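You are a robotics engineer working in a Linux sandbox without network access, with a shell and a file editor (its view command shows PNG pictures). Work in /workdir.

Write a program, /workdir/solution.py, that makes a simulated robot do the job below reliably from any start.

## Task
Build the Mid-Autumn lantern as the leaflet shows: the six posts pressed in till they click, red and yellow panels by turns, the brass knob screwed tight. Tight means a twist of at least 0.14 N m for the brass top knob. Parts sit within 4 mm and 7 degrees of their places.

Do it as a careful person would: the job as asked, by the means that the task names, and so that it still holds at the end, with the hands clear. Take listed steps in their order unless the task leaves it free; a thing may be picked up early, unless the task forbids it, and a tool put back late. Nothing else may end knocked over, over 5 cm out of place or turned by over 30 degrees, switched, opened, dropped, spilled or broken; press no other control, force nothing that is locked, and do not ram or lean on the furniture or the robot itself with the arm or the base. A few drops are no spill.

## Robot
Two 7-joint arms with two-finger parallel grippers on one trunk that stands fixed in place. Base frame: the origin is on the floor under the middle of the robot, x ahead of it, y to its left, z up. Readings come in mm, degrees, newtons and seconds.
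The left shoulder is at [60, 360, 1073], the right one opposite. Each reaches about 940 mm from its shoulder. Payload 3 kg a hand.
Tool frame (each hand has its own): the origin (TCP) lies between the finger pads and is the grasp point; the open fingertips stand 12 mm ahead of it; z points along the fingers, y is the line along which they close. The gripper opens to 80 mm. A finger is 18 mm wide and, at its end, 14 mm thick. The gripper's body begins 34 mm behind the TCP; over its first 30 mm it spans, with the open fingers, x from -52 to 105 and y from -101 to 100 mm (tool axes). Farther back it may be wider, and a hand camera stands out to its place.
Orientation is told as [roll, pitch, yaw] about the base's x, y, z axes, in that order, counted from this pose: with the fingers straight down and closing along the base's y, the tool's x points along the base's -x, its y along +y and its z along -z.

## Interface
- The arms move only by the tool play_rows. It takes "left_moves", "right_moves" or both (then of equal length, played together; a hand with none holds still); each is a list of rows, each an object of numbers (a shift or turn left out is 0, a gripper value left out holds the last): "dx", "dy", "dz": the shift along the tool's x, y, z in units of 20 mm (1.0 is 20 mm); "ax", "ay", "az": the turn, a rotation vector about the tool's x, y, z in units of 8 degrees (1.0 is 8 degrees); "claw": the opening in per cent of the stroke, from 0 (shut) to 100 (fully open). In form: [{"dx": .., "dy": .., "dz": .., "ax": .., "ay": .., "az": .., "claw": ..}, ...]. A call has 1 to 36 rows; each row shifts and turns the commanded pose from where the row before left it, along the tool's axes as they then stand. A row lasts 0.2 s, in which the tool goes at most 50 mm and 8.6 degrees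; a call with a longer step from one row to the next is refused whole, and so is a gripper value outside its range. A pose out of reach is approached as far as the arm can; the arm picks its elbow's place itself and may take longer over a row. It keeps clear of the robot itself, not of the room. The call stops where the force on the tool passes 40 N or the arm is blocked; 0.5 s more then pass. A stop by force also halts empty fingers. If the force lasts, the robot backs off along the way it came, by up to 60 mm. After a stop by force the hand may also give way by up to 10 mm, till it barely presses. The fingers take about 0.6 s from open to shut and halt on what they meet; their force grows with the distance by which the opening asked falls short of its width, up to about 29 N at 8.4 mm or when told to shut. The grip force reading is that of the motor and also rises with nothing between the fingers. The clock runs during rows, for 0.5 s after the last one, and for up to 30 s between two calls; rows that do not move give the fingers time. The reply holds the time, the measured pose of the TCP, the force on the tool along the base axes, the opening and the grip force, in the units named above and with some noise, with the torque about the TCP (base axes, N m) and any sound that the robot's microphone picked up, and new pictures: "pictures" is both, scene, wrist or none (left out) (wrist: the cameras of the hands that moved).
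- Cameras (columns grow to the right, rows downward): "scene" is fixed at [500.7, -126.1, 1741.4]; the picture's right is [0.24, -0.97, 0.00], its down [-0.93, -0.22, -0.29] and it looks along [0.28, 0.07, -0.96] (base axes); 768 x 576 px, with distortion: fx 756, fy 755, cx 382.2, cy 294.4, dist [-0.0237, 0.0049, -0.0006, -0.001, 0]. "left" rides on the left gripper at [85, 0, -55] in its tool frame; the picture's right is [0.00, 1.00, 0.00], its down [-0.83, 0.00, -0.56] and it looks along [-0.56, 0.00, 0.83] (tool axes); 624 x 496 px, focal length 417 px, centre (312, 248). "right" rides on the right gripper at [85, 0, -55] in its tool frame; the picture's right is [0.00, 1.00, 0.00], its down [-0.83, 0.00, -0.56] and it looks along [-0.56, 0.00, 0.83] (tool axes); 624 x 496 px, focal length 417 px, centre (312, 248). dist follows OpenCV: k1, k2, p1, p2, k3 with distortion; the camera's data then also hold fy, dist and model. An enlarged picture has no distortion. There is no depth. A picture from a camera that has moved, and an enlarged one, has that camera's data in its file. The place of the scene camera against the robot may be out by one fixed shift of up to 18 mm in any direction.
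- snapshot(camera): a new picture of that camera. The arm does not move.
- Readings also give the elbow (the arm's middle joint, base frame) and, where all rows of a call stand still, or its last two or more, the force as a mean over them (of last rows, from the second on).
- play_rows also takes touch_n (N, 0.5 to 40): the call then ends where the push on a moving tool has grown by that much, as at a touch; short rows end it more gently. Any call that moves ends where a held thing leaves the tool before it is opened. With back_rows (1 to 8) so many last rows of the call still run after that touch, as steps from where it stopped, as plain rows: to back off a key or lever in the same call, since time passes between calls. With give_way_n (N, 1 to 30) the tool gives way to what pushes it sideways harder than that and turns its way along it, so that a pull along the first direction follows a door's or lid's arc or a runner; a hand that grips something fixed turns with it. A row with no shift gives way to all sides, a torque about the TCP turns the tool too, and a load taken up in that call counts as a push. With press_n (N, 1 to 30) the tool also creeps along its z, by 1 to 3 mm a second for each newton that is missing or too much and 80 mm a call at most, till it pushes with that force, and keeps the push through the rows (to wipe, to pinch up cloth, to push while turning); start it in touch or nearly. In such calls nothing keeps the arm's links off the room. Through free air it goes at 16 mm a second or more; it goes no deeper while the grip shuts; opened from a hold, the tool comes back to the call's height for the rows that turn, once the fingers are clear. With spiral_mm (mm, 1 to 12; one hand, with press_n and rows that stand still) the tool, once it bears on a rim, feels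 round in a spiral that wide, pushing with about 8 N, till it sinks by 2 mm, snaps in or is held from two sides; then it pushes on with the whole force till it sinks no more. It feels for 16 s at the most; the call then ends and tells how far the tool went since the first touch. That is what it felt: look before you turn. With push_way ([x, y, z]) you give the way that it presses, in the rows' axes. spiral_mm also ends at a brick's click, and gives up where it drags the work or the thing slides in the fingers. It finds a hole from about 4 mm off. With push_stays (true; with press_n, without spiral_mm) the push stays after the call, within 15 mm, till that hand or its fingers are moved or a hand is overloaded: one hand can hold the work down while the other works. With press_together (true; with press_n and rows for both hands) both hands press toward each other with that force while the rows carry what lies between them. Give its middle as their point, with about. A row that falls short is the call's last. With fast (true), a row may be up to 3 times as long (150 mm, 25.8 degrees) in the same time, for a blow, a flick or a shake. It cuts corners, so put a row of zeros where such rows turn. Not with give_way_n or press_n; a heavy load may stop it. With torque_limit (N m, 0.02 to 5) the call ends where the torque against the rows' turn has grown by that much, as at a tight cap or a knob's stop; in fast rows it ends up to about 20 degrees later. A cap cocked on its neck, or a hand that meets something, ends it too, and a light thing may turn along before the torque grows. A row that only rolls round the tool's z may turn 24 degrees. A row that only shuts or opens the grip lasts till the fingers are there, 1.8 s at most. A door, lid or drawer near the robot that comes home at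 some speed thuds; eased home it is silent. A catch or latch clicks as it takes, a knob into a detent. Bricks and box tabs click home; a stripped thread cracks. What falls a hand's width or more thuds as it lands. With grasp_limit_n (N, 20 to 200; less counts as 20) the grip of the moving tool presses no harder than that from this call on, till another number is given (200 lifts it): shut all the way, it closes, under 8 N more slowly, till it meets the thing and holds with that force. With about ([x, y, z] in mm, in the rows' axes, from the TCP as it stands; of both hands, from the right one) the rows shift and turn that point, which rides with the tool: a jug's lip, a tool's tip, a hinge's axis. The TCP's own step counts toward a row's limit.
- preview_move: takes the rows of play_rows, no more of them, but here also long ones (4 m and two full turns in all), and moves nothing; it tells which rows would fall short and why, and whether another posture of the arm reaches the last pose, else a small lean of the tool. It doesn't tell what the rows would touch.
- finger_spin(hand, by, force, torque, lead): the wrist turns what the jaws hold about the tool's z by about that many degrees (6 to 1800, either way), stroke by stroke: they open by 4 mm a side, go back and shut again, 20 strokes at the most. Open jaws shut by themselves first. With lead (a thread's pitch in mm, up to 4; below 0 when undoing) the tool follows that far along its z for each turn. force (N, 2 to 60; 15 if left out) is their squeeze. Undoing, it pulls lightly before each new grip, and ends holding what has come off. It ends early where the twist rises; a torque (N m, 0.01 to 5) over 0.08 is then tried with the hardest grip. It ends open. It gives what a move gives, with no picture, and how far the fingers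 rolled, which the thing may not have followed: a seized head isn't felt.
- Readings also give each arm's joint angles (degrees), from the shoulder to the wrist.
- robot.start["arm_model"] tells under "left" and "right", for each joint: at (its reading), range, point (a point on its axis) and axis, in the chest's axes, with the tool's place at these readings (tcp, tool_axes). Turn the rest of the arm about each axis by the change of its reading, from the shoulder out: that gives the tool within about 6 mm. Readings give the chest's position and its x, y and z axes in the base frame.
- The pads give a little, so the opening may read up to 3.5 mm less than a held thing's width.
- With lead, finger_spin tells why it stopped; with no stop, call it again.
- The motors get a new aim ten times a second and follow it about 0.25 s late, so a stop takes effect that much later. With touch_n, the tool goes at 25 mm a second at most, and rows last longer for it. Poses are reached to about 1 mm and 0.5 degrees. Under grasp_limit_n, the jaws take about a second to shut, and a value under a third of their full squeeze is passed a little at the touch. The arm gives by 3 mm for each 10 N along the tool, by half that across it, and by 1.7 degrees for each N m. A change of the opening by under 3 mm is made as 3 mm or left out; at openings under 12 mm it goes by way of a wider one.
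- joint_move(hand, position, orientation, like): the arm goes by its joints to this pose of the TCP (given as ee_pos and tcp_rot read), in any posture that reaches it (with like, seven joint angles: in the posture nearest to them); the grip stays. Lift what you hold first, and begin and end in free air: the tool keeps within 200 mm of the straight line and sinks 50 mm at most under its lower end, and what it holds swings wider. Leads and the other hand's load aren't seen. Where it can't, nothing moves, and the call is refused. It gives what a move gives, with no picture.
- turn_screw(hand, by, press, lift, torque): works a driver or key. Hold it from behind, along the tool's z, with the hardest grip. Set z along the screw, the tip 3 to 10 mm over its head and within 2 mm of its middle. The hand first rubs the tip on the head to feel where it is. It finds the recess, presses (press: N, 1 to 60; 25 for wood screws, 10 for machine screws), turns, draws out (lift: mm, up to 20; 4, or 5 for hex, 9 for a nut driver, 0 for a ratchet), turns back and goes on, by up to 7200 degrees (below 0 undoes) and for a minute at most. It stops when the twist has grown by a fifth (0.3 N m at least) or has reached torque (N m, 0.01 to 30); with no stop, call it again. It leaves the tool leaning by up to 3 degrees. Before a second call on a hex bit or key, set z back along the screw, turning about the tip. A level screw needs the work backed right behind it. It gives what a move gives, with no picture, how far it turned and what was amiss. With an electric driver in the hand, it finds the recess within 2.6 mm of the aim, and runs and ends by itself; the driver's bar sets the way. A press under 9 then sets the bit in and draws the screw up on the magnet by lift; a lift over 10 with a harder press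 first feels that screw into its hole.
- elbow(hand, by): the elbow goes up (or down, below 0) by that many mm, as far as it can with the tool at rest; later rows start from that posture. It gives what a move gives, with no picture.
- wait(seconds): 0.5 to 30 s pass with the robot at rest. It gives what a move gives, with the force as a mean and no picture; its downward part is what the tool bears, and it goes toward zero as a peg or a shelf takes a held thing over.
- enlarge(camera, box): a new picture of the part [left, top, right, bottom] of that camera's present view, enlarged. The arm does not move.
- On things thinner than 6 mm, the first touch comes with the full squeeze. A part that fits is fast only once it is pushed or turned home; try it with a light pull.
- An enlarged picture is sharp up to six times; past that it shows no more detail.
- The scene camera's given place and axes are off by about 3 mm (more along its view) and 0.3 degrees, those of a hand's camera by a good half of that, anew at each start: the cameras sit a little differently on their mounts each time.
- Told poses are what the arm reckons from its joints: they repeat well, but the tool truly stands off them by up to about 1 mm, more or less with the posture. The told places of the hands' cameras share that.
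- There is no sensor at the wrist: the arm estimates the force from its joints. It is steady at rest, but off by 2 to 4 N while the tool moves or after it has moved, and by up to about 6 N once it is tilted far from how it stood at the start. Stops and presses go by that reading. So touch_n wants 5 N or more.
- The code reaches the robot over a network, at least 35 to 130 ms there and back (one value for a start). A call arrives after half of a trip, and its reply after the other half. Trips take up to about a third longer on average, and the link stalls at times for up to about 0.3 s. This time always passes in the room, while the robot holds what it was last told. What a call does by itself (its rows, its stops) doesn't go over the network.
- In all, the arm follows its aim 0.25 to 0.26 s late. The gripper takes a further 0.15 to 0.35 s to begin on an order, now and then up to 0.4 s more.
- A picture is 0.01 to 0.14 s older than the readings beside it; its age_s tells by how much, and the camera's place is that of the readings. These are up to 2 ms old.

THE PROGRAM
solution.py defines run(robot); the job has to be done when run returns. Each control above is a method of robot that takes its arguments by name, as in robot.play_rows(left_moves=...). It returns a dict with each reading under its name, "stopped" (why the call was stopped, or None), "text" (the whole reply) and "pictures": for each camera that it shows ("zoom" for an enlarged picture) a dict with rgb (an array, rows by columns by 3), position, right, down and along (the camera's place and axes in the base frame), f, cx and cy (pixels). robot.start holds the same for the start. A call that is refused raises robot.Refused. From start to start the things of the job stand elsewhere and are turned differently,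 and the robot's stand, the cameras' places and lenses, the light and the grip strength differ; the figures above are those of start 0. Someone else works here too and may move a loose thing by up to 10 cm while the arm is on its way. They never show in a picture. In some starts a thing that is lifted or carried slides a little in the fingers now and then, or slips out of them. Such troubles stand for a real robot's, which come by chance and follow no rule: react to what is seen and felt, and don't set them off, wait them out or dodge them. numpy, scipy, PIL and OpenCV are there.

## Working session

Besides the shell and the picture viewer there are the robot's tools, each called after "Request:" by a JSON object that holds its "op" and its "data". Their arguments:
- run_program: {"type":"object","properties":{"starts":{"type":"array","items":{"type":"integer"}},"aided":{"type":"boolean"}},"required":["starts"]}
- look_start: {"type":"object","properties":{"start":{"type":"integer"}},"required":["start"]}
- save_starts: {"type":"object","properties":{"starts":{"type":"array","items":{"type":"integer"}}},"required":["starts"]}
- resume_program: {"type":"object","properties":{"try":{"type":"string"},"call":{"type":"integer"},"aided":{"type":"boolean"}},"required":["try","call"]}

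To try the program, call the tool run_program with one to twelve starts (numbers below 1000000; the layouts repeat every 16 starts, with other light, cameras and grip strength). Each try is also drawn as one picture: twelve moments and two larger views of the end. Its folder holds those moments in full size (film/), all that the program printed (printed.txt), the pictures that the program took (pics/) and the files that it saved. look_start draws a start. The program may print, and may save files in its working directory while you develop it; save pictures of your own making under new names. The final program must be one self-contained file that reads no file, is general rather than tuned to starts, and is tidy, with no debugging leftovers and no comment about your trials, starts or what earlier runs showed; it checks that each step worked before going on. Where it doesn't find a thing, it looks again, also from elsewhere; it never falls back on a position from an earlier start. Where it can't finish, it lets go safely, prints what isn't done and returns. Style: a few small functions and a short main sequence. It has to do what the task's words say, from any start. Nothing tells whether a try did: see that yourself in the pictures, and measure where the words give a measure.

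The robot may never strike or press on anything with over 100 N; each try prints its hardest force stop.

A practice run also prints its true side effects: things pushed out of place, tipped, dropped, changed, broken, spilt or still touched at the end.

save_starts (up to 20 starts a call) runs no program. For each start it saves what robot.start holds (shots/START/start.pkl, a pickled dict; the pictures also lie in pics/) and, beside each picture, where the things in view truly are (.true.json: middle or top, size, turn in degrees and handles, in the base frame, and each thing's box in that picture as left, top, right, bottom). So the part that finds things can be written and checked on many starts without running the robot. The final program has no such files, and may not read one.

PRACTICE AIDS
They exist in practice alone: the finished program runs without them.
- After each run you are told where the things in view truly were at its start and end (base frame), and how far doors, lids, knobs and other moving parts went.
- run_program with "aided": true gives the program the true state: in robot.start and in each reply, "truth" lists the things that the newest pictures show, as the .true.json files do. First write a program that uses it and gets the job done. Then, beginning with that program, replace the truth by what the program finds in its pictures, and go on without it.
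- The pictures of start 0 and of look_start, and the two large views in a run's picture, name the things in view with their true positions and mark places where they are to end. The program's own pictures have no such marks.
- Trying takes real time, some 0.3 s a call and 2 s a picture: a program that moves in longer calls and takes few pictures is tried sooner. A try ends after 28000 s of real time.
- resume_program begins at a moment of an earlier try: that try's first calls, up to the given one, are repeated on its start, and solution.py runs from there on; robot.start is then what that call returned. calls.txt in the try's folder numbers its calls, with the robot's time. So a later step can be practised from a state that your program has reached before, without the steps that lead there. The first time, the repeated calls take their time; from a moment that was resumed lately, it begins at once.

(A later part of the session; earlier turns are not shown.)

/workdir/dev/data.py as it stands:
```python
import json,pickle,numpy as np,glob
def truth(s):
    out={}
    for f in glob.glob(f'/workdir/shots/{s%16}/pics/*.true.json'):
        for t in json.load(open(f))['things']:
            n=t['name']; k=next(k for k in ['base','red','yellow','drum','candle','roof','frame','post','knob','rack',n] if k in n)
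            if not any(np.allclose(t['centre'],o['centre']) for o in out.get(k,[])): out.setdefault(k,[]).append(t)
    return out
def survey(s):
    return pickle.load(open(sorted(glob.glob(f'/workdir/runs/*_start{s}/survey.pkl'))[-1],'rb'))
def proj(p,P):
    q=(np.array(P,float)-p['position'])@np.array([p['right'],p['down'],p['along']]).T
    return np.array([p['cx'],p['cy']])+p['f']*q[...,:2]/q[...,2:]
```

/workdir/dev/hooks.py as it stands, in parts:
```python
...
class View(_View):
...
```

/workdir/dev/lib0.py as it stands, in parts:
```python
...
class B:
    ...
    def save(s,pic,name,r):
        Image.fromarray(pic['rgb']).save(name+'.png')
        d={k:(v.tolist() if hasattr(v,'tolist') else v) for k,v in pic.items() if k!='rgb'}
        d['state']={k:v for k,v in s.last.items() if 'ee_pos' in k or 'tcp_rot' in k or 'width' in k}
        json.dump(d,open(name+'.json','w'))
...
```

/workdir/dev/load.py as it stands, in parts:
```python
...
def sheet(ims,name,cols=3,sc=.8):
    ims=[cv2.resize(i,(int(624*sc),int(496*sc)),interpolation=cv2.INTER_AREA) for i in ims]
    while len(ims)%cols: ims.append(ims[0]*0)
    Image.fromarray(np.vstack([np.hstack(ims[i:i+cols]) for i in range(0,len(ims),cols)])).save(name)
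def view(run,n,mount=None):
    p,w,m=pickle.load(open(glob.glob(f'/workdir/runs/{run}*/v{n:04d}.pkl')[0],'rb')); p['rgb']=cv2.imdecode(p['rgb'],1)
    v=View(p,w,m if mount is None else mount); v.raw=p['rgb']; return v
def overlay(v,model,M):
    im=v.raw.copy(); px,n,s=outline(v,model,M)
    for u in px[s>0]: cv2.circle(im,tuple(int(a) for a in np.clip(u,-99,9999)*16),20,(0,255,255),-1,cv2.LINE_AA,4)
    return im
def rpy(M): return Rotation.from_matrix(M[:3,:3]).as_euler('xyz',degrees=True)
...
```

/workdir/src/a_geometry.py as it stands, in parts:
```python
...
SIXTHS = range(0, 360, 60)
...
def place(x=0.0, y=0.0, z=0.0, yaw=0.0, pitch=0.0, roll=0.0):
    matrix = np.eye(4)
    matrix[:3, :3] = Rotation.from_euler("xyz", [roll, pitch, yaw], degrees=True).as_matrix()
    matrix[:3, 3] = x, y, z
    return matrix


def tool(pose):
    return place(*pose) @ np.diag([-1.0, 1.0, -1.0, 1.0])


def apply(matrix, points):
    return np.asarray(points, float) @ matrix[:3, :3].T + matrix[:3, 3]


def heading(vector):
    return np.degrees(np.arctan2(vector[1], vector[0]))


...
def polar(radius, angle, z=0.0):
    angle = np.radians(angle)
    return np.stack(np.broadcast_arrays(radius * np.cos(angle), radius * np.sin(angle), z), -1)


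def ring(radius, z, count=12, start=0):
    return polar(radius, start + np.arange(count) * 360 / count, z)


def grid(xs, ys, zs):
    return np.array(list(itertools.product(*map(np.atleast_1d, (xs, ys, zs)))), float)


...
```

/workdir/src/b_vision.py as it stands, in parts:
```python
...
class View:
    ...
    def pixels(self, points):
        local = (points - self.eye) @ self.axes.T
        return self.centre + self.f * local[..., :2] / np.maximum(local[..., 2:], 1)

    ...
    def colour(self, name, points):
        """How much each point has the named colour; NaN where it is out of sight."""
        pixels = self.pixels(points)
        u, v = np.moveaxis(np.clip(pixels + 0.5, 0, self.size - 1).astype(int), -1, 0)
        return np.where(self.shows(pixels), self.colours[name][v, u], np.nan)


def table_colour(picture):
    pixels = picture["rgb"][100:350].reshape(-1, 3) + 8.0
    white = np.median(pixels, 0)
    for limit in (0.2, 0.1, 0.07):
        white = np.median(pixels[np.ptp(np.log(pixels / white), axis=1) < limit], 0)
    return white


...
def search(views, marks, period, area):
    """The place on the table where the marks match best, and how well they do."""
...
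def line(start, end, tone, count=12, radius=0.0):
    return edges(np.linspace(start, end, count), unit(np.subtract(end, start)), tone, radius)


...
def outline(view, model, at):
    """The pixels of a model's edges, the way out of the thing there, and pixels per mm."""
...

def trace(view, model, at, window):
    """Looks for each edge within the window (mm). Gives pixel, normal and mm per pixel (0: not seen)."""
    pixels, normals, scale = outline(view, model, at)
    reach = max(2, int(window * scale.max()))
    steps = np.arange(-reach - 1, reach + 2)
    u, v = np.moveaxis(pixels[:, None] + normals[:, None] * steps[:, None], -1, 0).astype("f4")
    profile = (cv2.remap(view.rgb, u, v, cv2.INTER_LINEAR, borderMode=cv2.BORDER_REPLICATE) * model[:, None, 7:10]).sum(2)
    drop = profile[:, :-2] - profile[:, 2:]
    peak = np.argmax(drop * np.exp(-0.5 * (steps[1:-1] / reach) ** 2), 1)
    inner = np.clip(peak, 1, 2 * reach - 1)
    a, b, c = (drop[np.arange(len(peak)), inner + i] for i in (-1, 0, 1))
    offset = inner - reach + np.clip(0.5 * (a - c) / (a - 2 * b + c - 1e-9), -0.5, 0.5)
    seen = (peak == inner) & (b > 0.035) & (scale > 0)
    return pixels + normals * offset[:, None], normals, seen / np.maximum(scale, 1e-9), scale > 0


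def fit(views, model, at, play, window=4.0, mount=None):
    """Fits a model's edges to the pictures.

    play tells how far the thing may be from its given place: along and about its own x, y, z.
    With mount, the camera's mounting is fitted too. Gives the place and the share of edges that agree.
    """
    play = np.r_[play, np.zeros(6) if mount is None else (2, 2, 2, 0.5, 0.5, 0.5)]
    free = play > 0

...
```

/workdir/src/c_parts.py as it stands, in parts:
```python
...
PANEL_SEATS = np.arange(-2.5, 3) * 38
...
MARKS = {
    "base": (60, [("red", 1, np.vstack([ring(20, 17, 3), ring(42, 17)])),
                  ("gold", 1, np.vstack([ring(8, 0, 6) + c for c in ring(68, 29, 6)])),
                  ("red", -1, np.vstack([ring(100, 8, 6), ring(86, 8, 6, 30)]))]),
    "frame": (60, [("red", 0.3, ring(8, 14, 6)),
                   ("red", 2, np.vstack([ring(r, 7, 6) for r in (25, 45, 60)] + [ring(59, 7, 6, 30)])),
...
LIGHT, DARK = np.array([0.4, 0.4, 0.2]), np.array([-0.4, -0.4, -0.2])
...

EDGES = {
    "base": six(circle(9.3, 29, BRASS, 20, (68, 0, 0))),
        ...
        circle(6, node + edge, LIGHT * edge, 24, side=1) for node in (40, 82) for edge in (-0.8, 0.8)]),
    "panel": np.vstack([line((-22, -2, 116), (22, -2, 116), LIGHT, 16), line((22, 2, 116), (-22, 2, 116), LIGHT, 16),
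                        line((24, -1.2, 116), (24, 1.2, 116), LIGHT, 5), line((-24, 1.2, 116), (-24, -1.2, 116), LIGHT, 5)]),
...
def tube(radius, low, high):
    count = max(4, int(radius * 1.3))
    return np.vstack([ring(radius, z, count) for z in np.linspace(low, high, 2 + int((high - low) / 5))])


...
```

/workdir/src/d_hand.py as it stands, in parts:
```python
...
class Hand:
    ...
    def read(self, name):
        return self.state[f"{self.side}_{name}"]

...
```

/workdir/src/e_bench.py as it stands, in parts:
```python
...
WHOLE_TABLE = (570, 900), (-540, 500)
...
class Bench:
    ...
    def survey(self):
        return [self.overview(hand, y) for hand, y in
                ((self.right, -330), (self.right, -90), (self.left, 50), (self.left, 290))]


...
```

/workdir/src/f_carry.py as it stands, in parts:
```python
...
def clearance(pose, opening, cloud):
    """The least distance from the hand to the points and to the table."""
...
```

View /workdir/tmp/m.png

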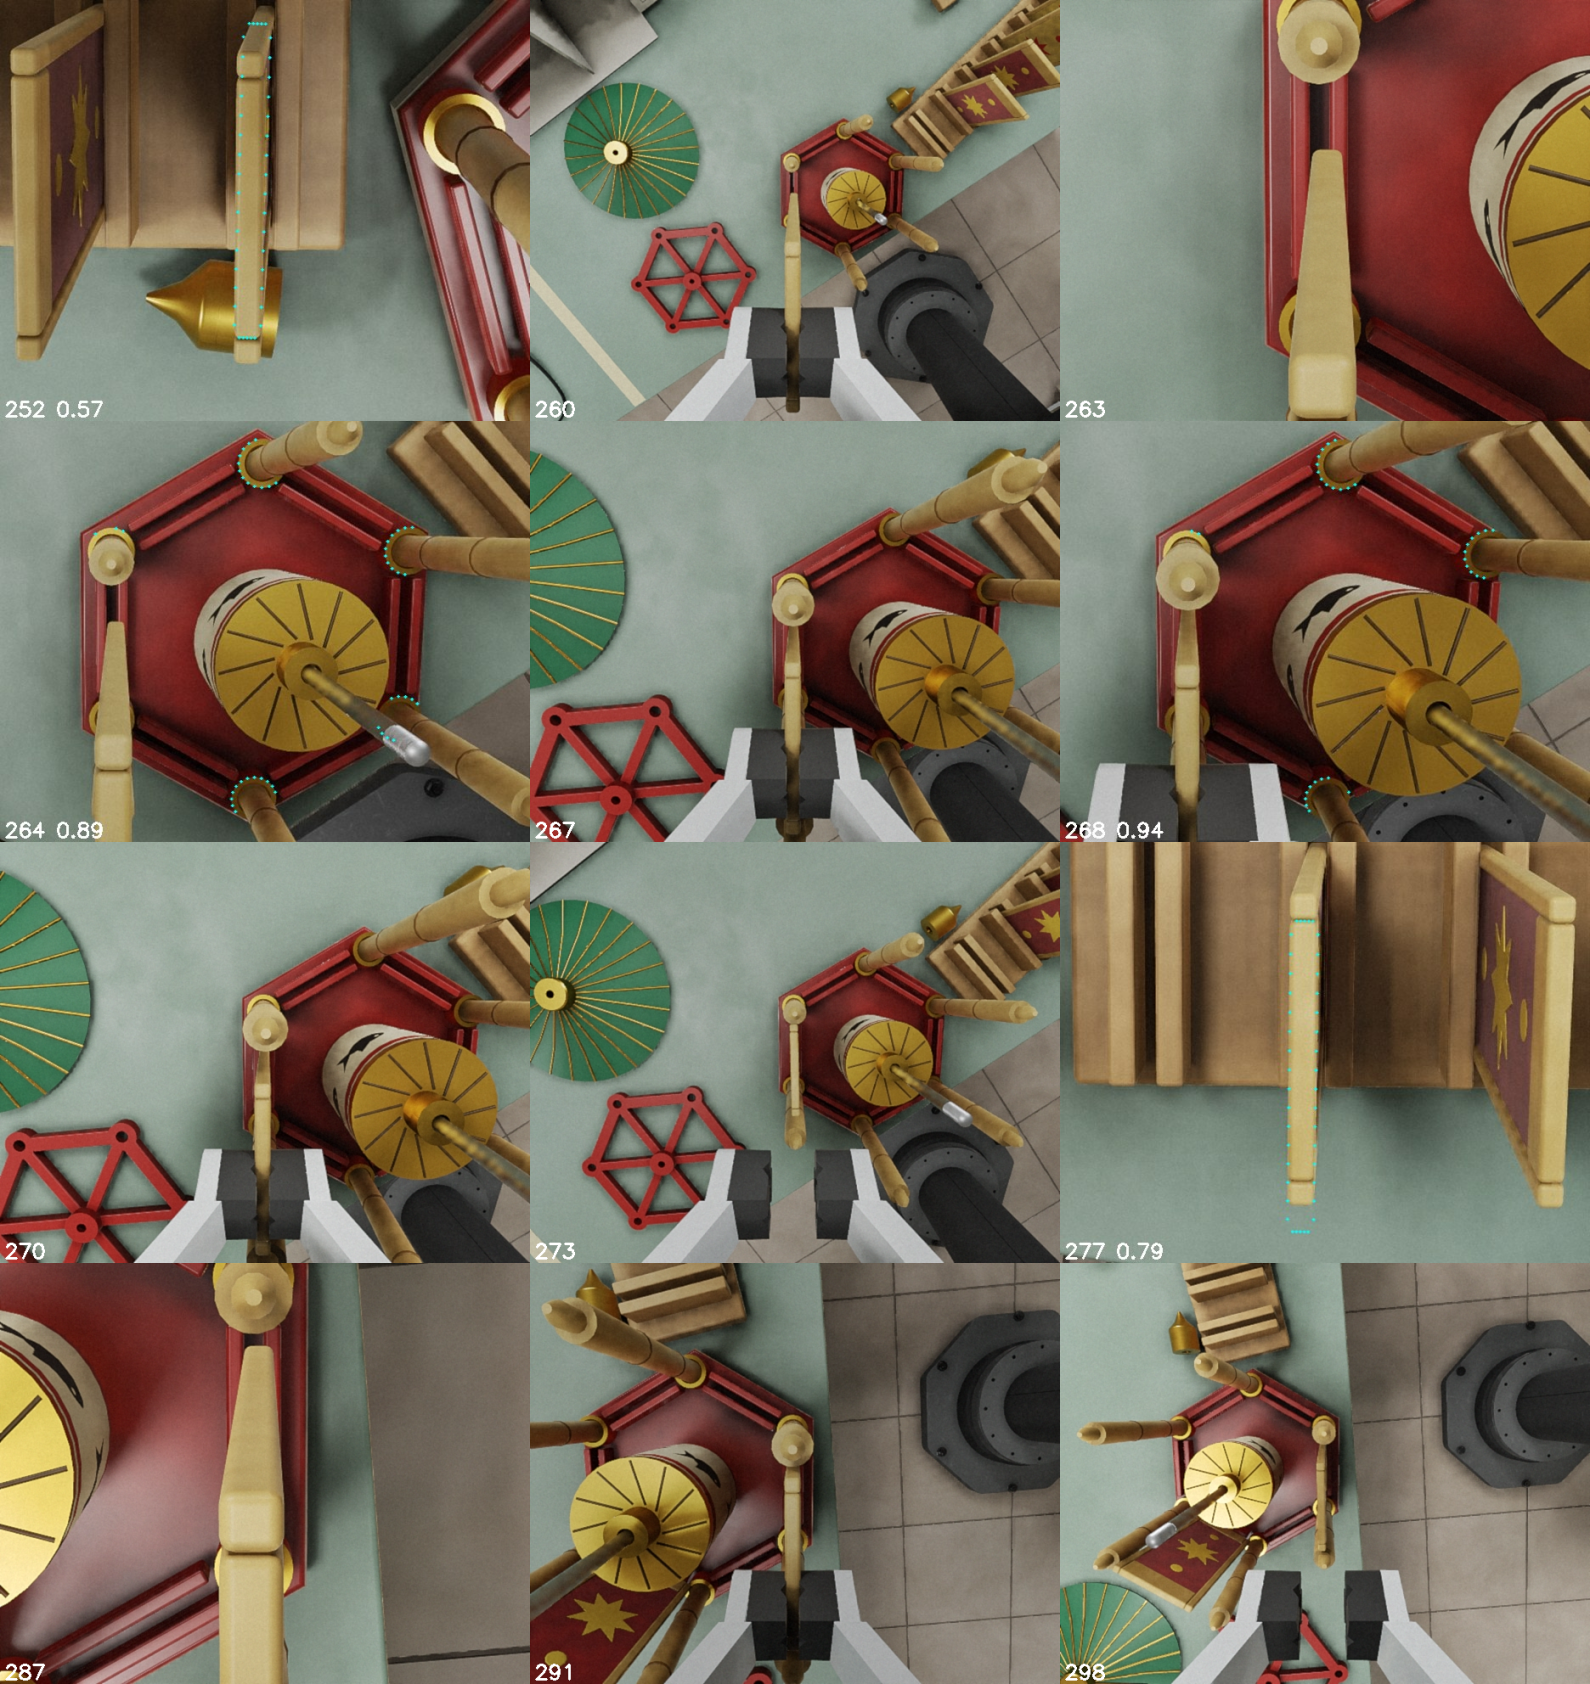

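```bash
cd /workdir && cat > tmp/a.py <<'E'
exec(open('/workdir/dev/load.py').read())
# profile along the top bar
for n,at in ((277,place(631.5,-131.3,732,-171)),(252,place(626,-97.3,732,9))):
    v=view('015',n)
    xs=np.arange(-30,30,.25)
    px=v.pixels(apply(at,grid(xs,0,116)))
    pr=cv2.remap(v.rgb,px[None,:,0].astype('f4'),px[None,:,1].astype('f4'),1)[0]
    for a,p in zip(xs,pr):
        if 18<abs(a)<26.5: print(a,p.round(2),end=' | ')
    print()
    ys=np.arange(-4,4,.25); px=v.pixels(apply(at,grid(0,ys,116)))
    pr=cv2.remap(v.rgb,px[None,:,0].astype('f4'),px[None,:,1].astype('f4'),1)[0]
    print([(a,round(float(p[1]),2)) for a,p in zip(ys.tolist(),pr)])
E
python tmp/a.py
```

```text
-26.25 [1.31 1.07 0.79] | -26.0 [1.29 1.06 0.77] | -25.75 [1.3  1.06 0.78] | -25.5 [1.31 1.08 0.78] | -25.25 [1.33 1.1  0.81] | -25.0 [1.31 1.08 0.79] | -24.75 [1.3  1.07 0.77] | -24.5 [1.33 1.09 0.79] | -24.25 [1.33 1.09 0.78] | -24.0 [1.36 1.12 0.8 ] | -23.75 [1.45 1.21 0.89] | -23.5 [1.48 1.24 0.96] | -23.25 [1.5  1.26 1.02] | -23.0 [1.5  1.26 1.03] | -22.75 [1.47 1.24 0.99] | -22.5 [1.47 1.24 0.98] | -22.25 [1.48 1.24 0.98] | -22.0 [1.48 1.24 0.99] | -21.75 [1.48 1.24 0.99] | -21.5 [1.48 1.24 0.99] | -21.25 [1.47 1.23 0.98] | -21.0 [1.48 1.24 0.97] | -20.75 [1.47 1.21 0.92] | -20.5 [1.39 1.13 0.8 ] | -20.25 [1.21 0.94 0.6 ] | -20.0 [1.11 0.83 0.51] | -19.75 [1.3  1.03 0.69] | -19.5 [1.42 1.17 0.84] | -19.25 [1.48 1.24 0.98] | -19.0 [1.49 1.25 1.01] | -18.75 [1.47 1.23 0.97] | -18.5 [1.47 1.23 0.95] | -18.25 [1.47 1.23 0.95] | 18.25 [1.43 1.18 0.84] | 18.5 [1.43 1.18 0.84] | 18.75 [1.44 1.18 0.85] | 19.0 [1.44 1.19 0.84] | 19.25 [1.44 1.19 0.83] | 19.5 [1.39 1.12 0.76] | 19.75 [1.3  1.01 0.66] | 20.0 [1.13 0.84 0.51] | 20.25 [1.18 0.89 0.56] | 20.5 [1.35 1.08 0.75] | 20.75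 [1.45 1.19 0.91] | 21.0 [1.49 1.24 0.99] | 21.25 [1.46 1.22 0.93] | 21.5 [1.44 1.19 0.89] | 21.75 [1.45 1.21 0.9 ] | 22.0 [1.46 1.22 0.9 ] | 22.25 [1.45 1.21 0.91] | 22.5 [1.47 1.22 0.92] | 22.75 [1.47 1.23 0.93] | 23.0 [1.45 1.21 0.91] | 23.25 [1.45 1.2  0.89] | 23.5 [1.41 1.16 0.84] | 23.75 [1.29 1.07 0.79] | 24.0 [1.11 1.01 0.88] | 24.25 [1.   1.   0.97] | 24.5 [0.98 1.   0.99] | 24.75 [0.98 1.   0.98] | 25.0 [0.98 1.   0.99] | 25.25 [1.   1.03 1.01] | 25.5 [1.   1.03 1.01] | 25.75 [0.99 1.02 1.  ] | 26.0 [0.99 1.03 1.01] | 26.25 [1.   1.02 1.  ] | 
[(-4.0, 0.7), (-3.75, 0.71), (-3.5, 0.74), (-3.25, 0.81), (-3.0, 0.81), (-2.75, 0.81), (-2.5, 0.82), (-2.25, 0.87), (-2.0, 1.01), (-1.75, 1.08), (-1.5, 1.14), (-1.25, 1.18), (-1.0, 1.2), (-0.75, 1.2), (-0.5, 1.19), (-0.25, 1.19), (0.0, 1.19), (0.25, 1.19), (0.5, 1.2), (0.75, 1.21), (1.0, 1.2), (1.25, 1.21), (1.5, 1.2), (1.75, 1.09), (2.0, 0.86), (2.25, 0.54), (2.5, 0.33), (2.75, 0.33), (3.0, 0.32), (3.25, 0.27), (3.5, 0.24), (3.75, 0.21)]
-26.25 [0.89 0.69 0.51] | -26.0 [0.89 0.69 0.5 ] | -25.75 [0.88 0.68 0.5 ] | -25.5 [0.89 0.68 0.5 ] | -25.25 [0.88 0.68 0.5 ] | -25.0 [0.88 0.68 0.5 ] | -24.75 [0.87 0.66 0.49] | -24.5 [0.87 0.67 0.49] | -24.25 [0.87 0.67 0.5 ] | -24.0 [0.87 0.67 0.49] | -23.75 [0.86 0.65 0.44] | -23.5 [0.9  0.66 0.41] | -23.25 [1.04 0.78 0.49] | -23.0 [1.13 0.87 0.56] | -22.75 [1.21 0.95 0.63] | -22.5 [1.24 0.99 0.67] | -22.25 [1.24 0.98 0.66] | -22.0 [1.23 0.97 0.65] | -21.75 [1.23 0.96 0.65] | -21.5 [1.23 0.97 0.66] | -21.25 [1.23 0.98 0.65] | -21.0 [1.24 0.97 0.65] | -20.75 [1.23 0.96 0.65] | -20.5 [1.21 0.95 0.63] | -20.25 [1.18 0.92 0.6 ] | -20.0 [1.1  0.84 0.55] | -19.75 [0.86 0.61 0.37] | -19.5 [0.75 0.51 0.28] | -19.25 [0.9  0.64 0.37] | -19.0 [1.06 0.78 0.47] | -18.75 [1.16 0.88 0.55] | -18.5 [1.2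  0.93 0.6 ] | -18.25 [1.19 0.92 0.59] | 18.25 [1.33 1.12 0.84] | 18.5 [1.33 1.12 0.84] | 18.75 [1.34 1.12 0.86] | 19.0 [1.35 1.13 0.86] | 19.25 [1.35 1.11 0.85] | 19.5 [1.35 1.12 0.86] | 19.75 [1.36 1.12 0.83] | 20.0 [1.33 1.09 0.77] | 20.25 [1.15 0.9  0.62] | 20.5 [0.86 0.61 0.35] | 20.75 [0.97 0.7  0.42] | 21.0 [1.16 0.89 0.57] | 21.25 [1.29 1.04 0.72] | 21.5 [1.35 1.11 0.83] | 21.75 [1.35 1.12 0.87] | 22.0 [1.36 1.13 0.87] | 22.25 [1.36 1.14 0.88] | 22.5 [1.36 1.14 0.89] | 22.75 [1.37 1.14 0.89] | 23.0 [1.36 1.14 0.89] | 23.25 [1.35 1.13 0.88] | 23.5 [1.36 1.13 0.88] | 23.75 [1.35 1.12 0.83] | 24.0 [1.33 1.1  0.8 ] | 24.25 [1.24 1.07 0.86] | 24.5 [1.06 1.   0.94] | 24.75 [0.99 0.98 0.97] | 25.0 [0.98 0.98 0.98] | 25.25 [0.98 0.99 0.98] | 25.5 [0.98 0.99 0.97] | 25.75 [0.99 0.99 0.98] | 26.0 [0.99 0.99 0.98] | 26.25 [0.98 0.98 0.97] | 
[(-4.0, 0.43), (-3.75, 0.69), (-3.5, 0.9), (-3.25, 0.9), (-3.0, 0.91), (-2.75, 0.91), (-2.5, 0.92), (-2.25, 0.96), (-2.0, 1.03), (-1.75, 1.07), (-1.5, 1.04), (-1.25, 1.02), (-1.0, 1.01), (-0.75, 0.99), (-0.5, 0.98), (-0.25, 0.99), (0.0, 1.0), (0.25, 0.98), (0.5, 0.97), (0.75, 0.98), (1.0, 0.93), (1.25, 0.87), (1.5, 0.81), (1.75, 0.81), (2.0, 0.8), (2.25, 0.6), (2.5, 0.3), (2.75, 0.28), (3.0, 0.24), (3.25, 0.27), (3.5, 0.43), (3.75, 0.57)]
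```

```bash
cd /workdir && python - <<'E'
s=open('src/b_vision.py').read()
s=s.replace('''def fit(views, model, at, play,''','''def shifted(view, model, at, reach):
    """The place within reach (mm) along the thing's x and y where its edges show best."""
    pixels, normals, scale = outline(view, model, at)
    slopes = [outline(view, model, at @ place(*step))[0] - pixels for step in ((1, 0), (0, 1))]
    shifts = grid(np.arange(-reach, reach, 0.35), np.arange(-reach, reach, 0.35), 0)
    pixels = pixels + np.tensordot(shifts[:, :2], slopes, 1)
    span = normals * np.maximum(0.3 * scale, 1.5)[:, None]
    drop = tones(view, pixels - span, model[:, 7:10]) - tones(view, pixels + span, model[:, 7:10])
    return at @ place(*shifts[np.argmax((np.clip(drop, -0.03, 0.12) * (scale > 0)).sum(1))])


def fit(views, model, at, play,''')
s=s.replace('''def trace(view, model, at, window):''','''def tones(view, pixels, weights):
    u, v = np.moveaxis(pixels, -1, 0).astype("f4")
    return (cv2.remap(view.rgb, u, v, cv2.INTER_LINEAR, borderMode=cv2.BORDER_REPLICATE) * weights).sum(2)


def trace(view, model, at, window):''')
s=s.replace('''    u, v = np.moveaxis(pixels[:, None] + normals[:, None] * steps[:, None], -1, 0).astype("f4")
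    profile = (cv2.remap(view.rgb, u, v, cv2.INTER_LINEAR, borderMode=cv2.BORDER_REPLICATE) * model[:, None, 7:10]).sum(2)
''','''    profile = tones(view, pixels[:, None] + normals[:, None] * steps[:, None], model[:, None, 7:10])
''')
open('src/b_vision.py','w').write(s)
s=open('src/c_parts.py').read()
a=s.index('    "panel": np.vstack([line((-22'); b=s.index('}\n',a)
s=s[:a]+'''    "panel": np.vstack([line((-22, -2, 115), (22, -2, 115), LIGHT, 8), line((22, 2, 115), (-22, 2, 115), LIGHT, 8),
                        joint(-20), joint(20)]),
    "held panel": np.vstack([line((-23.5, -2, 2), (-23.5, -2, 112), LIGHT, 16), line((-23.5, 2, 112), (-23.5, 2, 2), LIGHT, 16),
                             line((-24, 1.3, 0.5), (-24, -1.3, 0.5), LIGHT, 10), joint(-20)]),
'''+s[b:]
s=s.replace('''EDGES = {''','''def joint(x):
    """The dark line across a panel's top bar."""
    return np.vstack([line((x - 0.3, -1.3, 115.5), (x - 0.3, 1.3, 115.5), LIGHT, 6),
                      line((x + 0.3, 1.3, 115.5), (x + 0.3, -1.3, 115.5), LIGHT, 6)])


EDGES = {''')
open('src/c_parts.py','w').write(s)
E
cat > tmp/a.py <<'E'
exec(open('/workdir/dev/load.py').read())
ims=[]
for n,at in ((277,place(632.5,-133.3,732,-170)),(252,place(625.8,-95.9,732,10))):
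    v=view('015',n)
    for d in ((0,0),(4,2),(-5,-3)):
        a=shifted(v,EDGES['panel'],at@place(*d),8); a2,ag=fit([v],EDGES['panel'],a,(3,3,0,0,0,3),1.5); print(a[:2,3],a2[:2,3],rpy(a2),ag)
    ims.append(overlay(v,EDGES['panel'],a2))
for n,p,r in ((263,[652.6, 71.9, 991.3],[0.3, 25.1, 145.3]),(287,[570.3, 34.1, 992.5],[0.2, 25.1, 85.2]),(261,[652.6, 71.7, 1061.5],[0.3, 25.1, 145.2]),(285,[570.9, 34.3, 1062.1],[0.2, 25.1, 85.2])):
    v=view('015',n); T=tool([*p,*r[::-1]]); G=np.linalg.inv(tool((10.5,0,117,0,25))); at=T@G
    a=shifted(v,EDGES['held panel'],at,6); a2,ag=fit([v],EDGES['held panel'],a,(3,1,1,.5,3,.3),2.5); d=np.linalg.inv(at)@a2; print((np.linalg.inv(at)@a)[:3,3],d[:3,3],rpy(d),ag)
    ims.append(overlay(v,EDGES['held panel'],a2))
sheet(ims,'/workdir/tmp/m.png',3,.85)
E
python tmp/a.py
```

```text
[ 631.34 -131.07] [ 631.34 -131.2 ] [   0.      0.   -170.78] 0.9
[ 631.24 -131.34] [ 631.34 -131.2 ] [   0.      0.   -170.78] 0.9
[ 631.47 -131.2 ] [ 631.34 -131.2 ] [   0.      0.   -170.78] 0.9
[626.89 -97.79] [626.59 -97.13] [0.   0.   8.19] 0.825
[626.65 -97.58] [626.59 -97.13] [0.   0.   8.19] 0.825
[626.77 -97.66] [626.59 -97.13] [0.   0.   8.18] 0.825
[4.15 0.3  0.  ] [4.12 0.37 0.68] [ 0.14 -0.24 -0.01] 0.9791666666666666
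[-3.9  0.3  0. ] [-4.19  0.59 -0.28] [ 0.2   0.26 -0.01] 1.0
[3.1 0.3 0. ] [3.6  0.47 0.81] [ 0.18 -0.32 -0.02] 0.9814814814814815
[-3.9  -0.05  0.  ] [-4.56  0.61  0.35] [ 0.34  0.35 -0.03] 1.0
```

View /workdir/tmp/m.png

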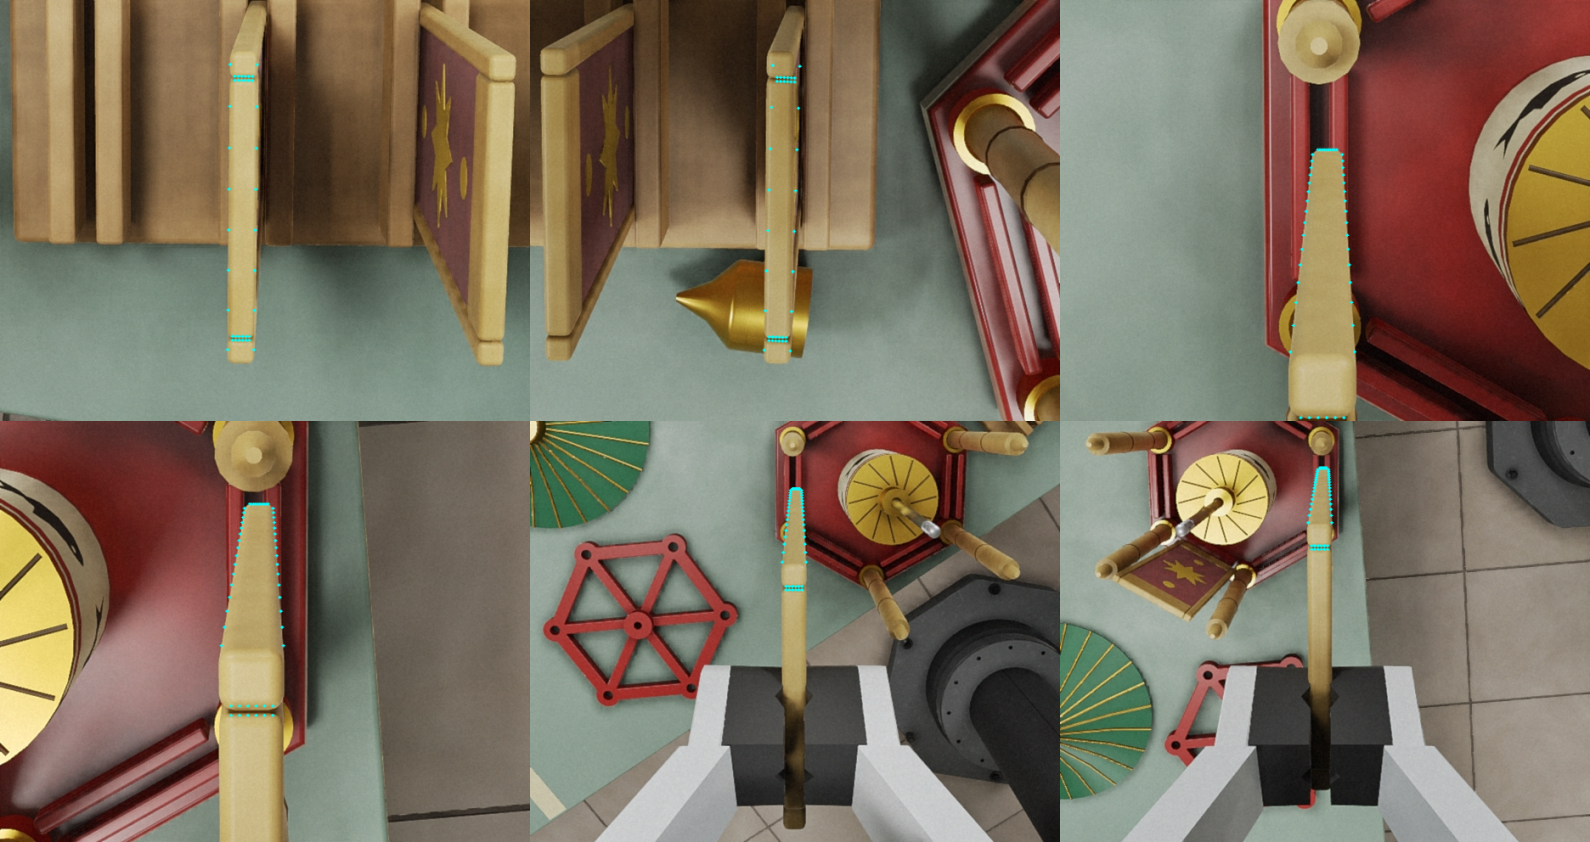

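```bash
cd /workdir && cat > tmp/a.py <<'E'
exec(open('/workdir/dev/load.py').read())
for n,p,r in ((263,[652.6, 71.9, 991.3],[0.3, 25.1, 145.3]),(261,[652.6, 71.7, 1061.5],[0.3, 25.1, 145.2]),(260,[652.6, 71.7, 1061.5],[0.3, 25.1, 145.2]),(287,[570.3, 34.1, 992.5],[0.2, 25.1, 85.2]),(285,[570.9, 34.3, 1062.1],[0.2, 25.1, 85.2]),(284,[570.9, 34.3, 1062.1],[0.2, 25.1, 85.2])):
    v=view('015',n); T=tool([*p,*r[::-1]])
    print(n,v.f,v.centre,apply(np.linalg.inv(T),v.told_eye),(v.told_axes@T[:3,:3])[2]*100)
    # in camera frame: rows along the middle column
    t=np.arange(-0.16,-0.0,0.0005)
    px=v.centre+v.f*np.c_[t*0+0.003,t]
    pr=cv2.remap(v.rgb,px[None,:,0].astype('f4'),px[None,:,1].astype('f4'),1)[0][:,1]
    d=pr[2:]-pr[:-2]; i=np.argmax(d); print(t[i+1],pr[max(0,i-7):i+10].round(2))
E
python tmp/a.py
```

```text
263 1757.1 [319.9 262.3] [ 85.04  -0.61 -54.25] [-56.25   0.02  82.68]
-0.1495 [0.   0.   0.   0.   0.   0.   0.   0.   0.41 0.67 0.7  0.74 0.81 0.91 1.   1.09 1.14]
261 646.0 [314.6 111.1] [ 85.33  -0.63 -53.9 ] [-56.24   0.05  82.69]
-0.159 [0.63 0.7  0.78 0.86 0.94 0.99 1.05 1.11 1.12 1.14 1.15]
260 416.7 [311.5 247.5] [ 85.33  -0.63 -53.9 ] [-56.23   0.05  82.7 ]
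-0.158 [0.66 0.7  0.75 0.79 0.83 0.88 0.91 0.93 0.94 0.96 0.98 0.98 0.96]
287 1688.6 [307.4 247.5] [ 85.26  -0.45 -54.15] [-56.23  -0.07  82.7 ]
-0.147 [0.   0.   0.   0.   0.   0.   0.   0.   0.25 0.88 0.88 0.87 0.87 0.87 0.87 0.86 0.86]
285 643.7 [310.  112.5] [ 85.42  -0.66 -54.3 ] [-56.16  -0.05  82.74]
-0.08899999999999994 [0.43 0.44 0.47 0.49 0.52 0.58 0.64 0.69 0.77 0.83 0.9  0.95 0.98 1.01 1.03 1.03 1.04]
284 416.7 [311.5 247.5] [ 85.33  -0.65 -54.34] [-56.13  -0.05  82.76]
-0.08849999999999994 [0.4  0.43 0.48 0.52 0.56 0.6  0.65 0.7  0.75 0.81 0.85 0.88 0.9  0.92 0.95 0.97 0.97]
```

```bash
cd /workdir && cat > tmp/a.py <<'E'
exec(open('/workdir/dev/load.py').read())
B=place(0,0,720)
rodc=apply(B,tube(2.5,17,204)); rodc=apply(B,np.vstack([ring(2.5,z,12) for z in np.arange(100,204.1,1)]))
post=np.vstack([ring(6,z,24) for z in np.arange(90,120.1,1)]+[ring(3.4,z,16) for z in np.arange(120,126.1,1)]+[ring(2.3,128.5,8),ring(1.2,131,8)])
posts=np.vstack([apply(B@place(*polar(68,a,17)),post) for a in SIXTHS])
pan=grid(np.arange(-24,24.1,1),(-2,2),np.arange(100,116.1,1))
seat=lambda k: B@place(*polar(58.9,30+60*k,17),120+60*k)
pans=np.vstack([apply(seat(k),pan) for k in (1,5)])
out=[]
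for x in (6,8,9,10,11,12,14):
  for z in (117,119,121,123):
    for p in (20,25,30,35):
        T=seat(0)@tool((x,0,z,0,p)); pose=np.r_[T[:3,3],120,p]
        c=[clearance(pose,9,c) for c in (rodc,posts,pans)]
        out.append((min(c[0]-1,c[1],c[2]+1.5),x,z,p,*c))
for z in (117,119,121,123):
    for o in sorted([o for o in out if o[2]==z],reverse=True)[:4]: print(np.array(o))
E
python tmp/a.py
```

```text
[  5.63   6.   117.    35.     6.63   5.63  15.46]
[  5.2    9.   117.    30.     6.2    5.23  14.99]
[  4.68  12.   117.    25.     5.75   4.68  13.33]
[  4.64  10.   117.    30.     7.19   4.64  14.12]
[  5.63   6.   119.    35.     6.63   6.39  16.95]
[  5.37  10.   119.    30.     7.19   5.37  15.12]
[  5.26   8.   119.    35.     8.62   5.26  15.7 ]
[  5.2    9.   119.    30.     6.2    6.03  15.99]
[  6.18  10.   121.    30.     7.19   6.18  16.12]
[  6.05   8.   121.    35.     8.62   6.05  16.85]
[  5.63   6.   121.    35.     6.63   7.25  18.49]
[  5.62  11.   121.    30.     8.19   5.62  15.26]
[  6.87   8.   123.    35.     8.62   6.87  18.  ]
[  6.55  11.   123.    30.     8.19   6.55  16.26]
[  6.27   9.   123.    35.     9.62   6.27  17.18]
[  6.19  10.   123.    30.     7.19   7.04  17.12]
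```

```bash
cd /workdir && cat dev/data.py; cat > tmp/a.py <<'E'
exec(open('/workdir/dev/load.py').read())
ims=[]
for s in range(16):
    st=pickle.load(open(f'/workdir/shots/{s}/start.pkl','rb')); p=st['pictures']['scene']
    v=View(p,np.array([128,128,128.]),np.zeros(6))
    xs=np.arange(1000,500,-2.5); ys=np.arange(700,-700,-2.7)
    P=grid(xs,ys,720); px=v.pixels(P).reshape(len(xs),len(ys),2).astype('f4')
    im=cv2.remap(p['rgb'],px[...,0],px[...,1],1)
    for y in (400,-400,0): cv2.line(im,(int((700-y)/2.7),0),(int((700-y)/2.7),200),(0,0,255),1)
    cv2.putText(im,str(s),(5,190),0,.7,(255,255,0),2); ims.append(im)
ims+=[ims[0]*0]*2
Image.fromarray(np.vstack([np.hstack(ims[i:i+3]) for i in range(0,18,3)])).save('/workdir/tmp/m.png')
E
python tmp/a.py
```

```text
import json,pickle,numpy as np,glob
def truth(s):
    out={}
    for f in glob.glob(f'/workdir/shots/{s%16}/pics/*.true.json'):
        for t in json.load(open(f))['things']:
            n=t['name']; k=next(k for k in ['base','red','yellow','drum','candle','roof','frame','post','knob','rack',n] if k in n)
            if not any(np.allclose(t['centre'],o['centre']) for o in out.get(k,[])): out.setdefault(k,[]).append(t)
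    return out
def survey(s):
    return pickle.load(open(sorted(glob.glob(f'/workdir/runs/*_start{s}/survey.pkl'))[-1],'rb'))
def proj(p,P):
    q=(np.array(P,float)-p['position'])@np.array([p['right'],p['down'],p['along']]).T
    return np.array([p['cx'],p['cy']])+p['f']*q[...,:2]/q[...,2:]
```

View /workdir/tmp/m.png

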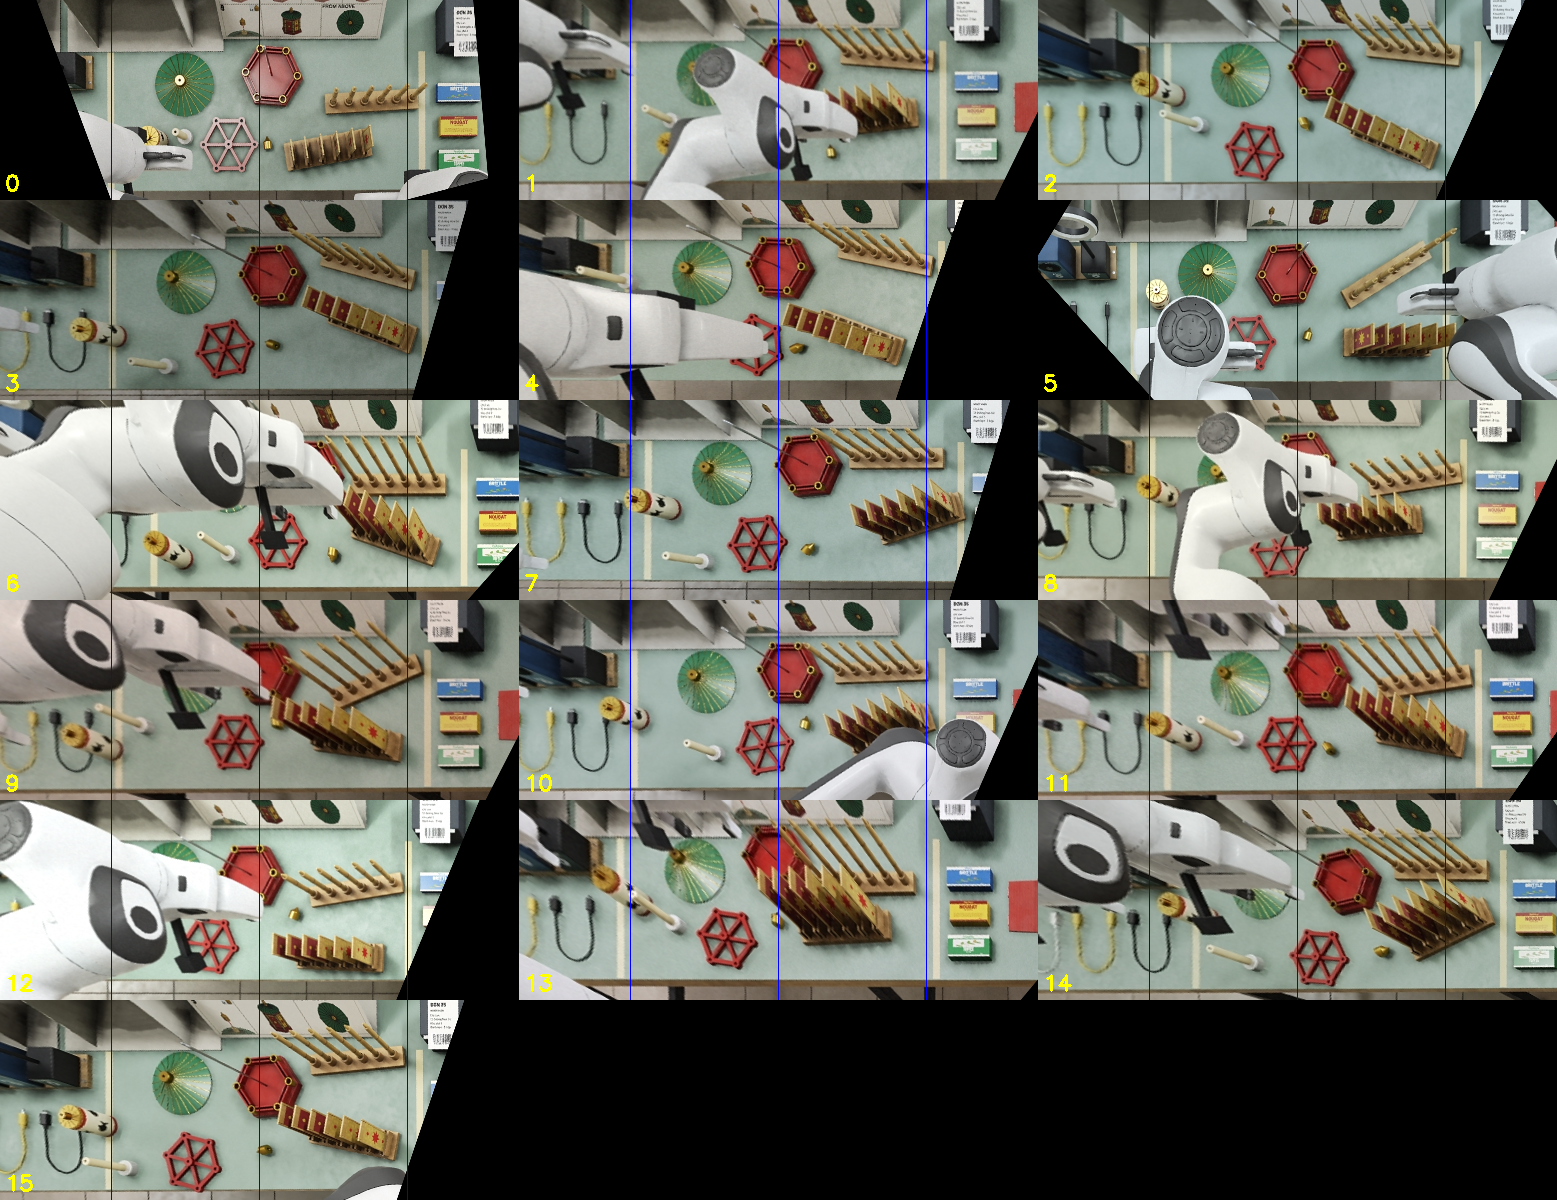

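```bash
cd /workdir && cat > tmp/a.py <<'E'
exec(open('/workdir/dev/load.py').read())
for s in range(8):
    sv=survey(s)
    if s==0: print(type(sv), (sv[0].keys() if isinstance(sv,list) and isinstance(sv[0],dict) else ''), len(sv))
E
python tmp/a.py; cat dev/showsurv.py; sed -n 1,20p dev/e3.py
```

```text
<class 'list'>  4
import sys,pickle,numpy as np,cv2
from PIL import Image
out=sys.argv[1]; sc=float(sys.argv[2]); rows=[]
for d in sys.argv[3:]:
    S=pickle.load(open(d+'/survey.pkl','rb'))
    rows.append(np.hstack([cv2.resize(S[i][1]['rgb'],None,fx=sc,fy=sc,interpolation=cv2.INTER_AREA) for i in (3,2,0,1)]))
Image.fromarray(np.vstack(rows)).save(out)
def run(robot):
    b=B(robot)
    b.go('left',[560,330,1050],[0,0,0])
    def view(h,P,dist,tilt,yaw,name,half,extra=()):
        R=rot([0,-tilt,yaw]); a=R@[-.5625,0,.8268]
        p=np.array(P)-a*dist-R@[85,0,-55]
        b.go(h,p,R,show=False); b.play(h,[{}]*3); b.show(h,name)
        b.zoom(h,P,half,name)
        for i,(Q,hh) in enumerate(extra): b.zoom(h,Q,hh,f'{name}_{i}')
    b.go('right',[600,-150,1020],[0,0,0])
    view('right',[824,-41,750],330,0,20,'baseA',85)
    view('right',[824,-41,750],330,0,70,'baseB',85)
    view('right',[824,-41,750],330,0,-30,'baseC',85)
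    view('right',[824,-41,830],290,25,20,'baseD',110,[([824,-41,915],22),([824,-41,745],30)])
    view('right',[760,-41,750],280,-15,0,'baseE',45,[([760,-41,750],22)])
    view('right',[659,-28,731],250,-20,0,'knobA',22)
    view('right',[655,75,730],280,-15,30,'frameA',80,[([655,75,730],25)])
    view('right',[659,-28,731],250,0,60,'knobB',22)
    b.go('right',[600,-150,1020],[0,0,0])
    view('right',[757,-244,810],260,15,0,'postA',70,[([757,-244,852],20),([757,-244,745],25)])
```

```bash
cd /workdir && cat >> dev/load.py <<'E'
def surv_views(s):
    sv=survey(s); w={}
    out=[]
    for i,(h,p) in enumerate(sv):
        k=i//2; w.setdefault(k,table_colour(p)); v=View(p,w[k],np.zeros(6)); v.raw=p['rgb']; out.append(v)
    return out
E
cat > tmp/a.py <<'E'
exec(open('/workdir/dev/load.py').read())
import time
res={}
for s in range(8):
    vs=surv_views(s); t=time.time()
    xs=np.arange(480,620,2.); ys=np.arange(-300,300,10.)
    b=np.nanmean([np.nanmean(v.colour('bare',grid(xs,ys,720)).reshape(len(xs),-1),1) for v in vs],0)
    at,sc=search(vs,MARKS['panel rack'][1],180,WHOLE_TABLE)
    red=[np.nanmean([v.colour('red',apply(at,grid(range(-14,15,4),y,range(100,118,4)))) for v in vs]) for y in PANEL_SEATS]
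    print(s,'edge',xs[np.argmax(b[2:]-b[:-2])+1],'seen from',xs[np.isfinite(b)].min(),b[::8].round(1),np.round(red,2),round(heading(at[:,0])),round(time.time()-t,1))
E
python tmp/a.py 2>&1 | grep -v -i warn
```

```text
  b=np.nanmean([np.nanmean(v.colour('bare',grid(xs,ys,720)).reshape(len(xs),-1),1) for v in vs],0)
0 edge 540.0 seen from 480.0 [0.  0.  0.  0.  1.  1.  1.  0.8 0.7] [0.01 0.01 0.   0.57 0.41 0.59] 10 3.4
1 edge 538.0 seen from 480.0 [0.  0.  0.  0.  1.  1.  0.8 0.8 0.8] [0.03 0.01 0.   0.73 0.62 0.63] 6 3.4
2 edge 540.0 seen from 480.0 [0.  0.  0.  0.  1.  0.8 0.9 0.9 0.8] [0.54 0.48 0.48 0.01 0.01 0.  ] 159 3.2
3 edge 540.0 seen from 480.0 [0.  0.  0.  0.  1.  1.  0.9 0.8 0.8] [0.69 0.46 0.55 0.   0.   0.01] 160 3.6
4 edge 540.0 seen from 480.0 [0.  0.  0.  0.  1.  1.  0.9 0.8 0.7] [0.41 0.34 0.61 0.02 0.02 0.02] 161 3.7
5 edge 538.0 seen from 480.0 [0.  0.  0.  0.  1.  1.  0.8 0.9 0.6] [0.01 0.02 0.   0.67 0.57 0.78] 0 3.7
6 edge 540.0 seen from 480.0 [0.  0.  0.  0.  1.  1.  1.  0.8 0.7] [0.49 0.61 0.41 0.   0.   0.04] 163 3.2
7 edge 538.0 seen from 480.0 [0.  0.  0.  0.  1.  1.  0.8 0.8 0.9] [0.05 0.02 0.02 0.65 0.59 0.52] 17 3.3
```

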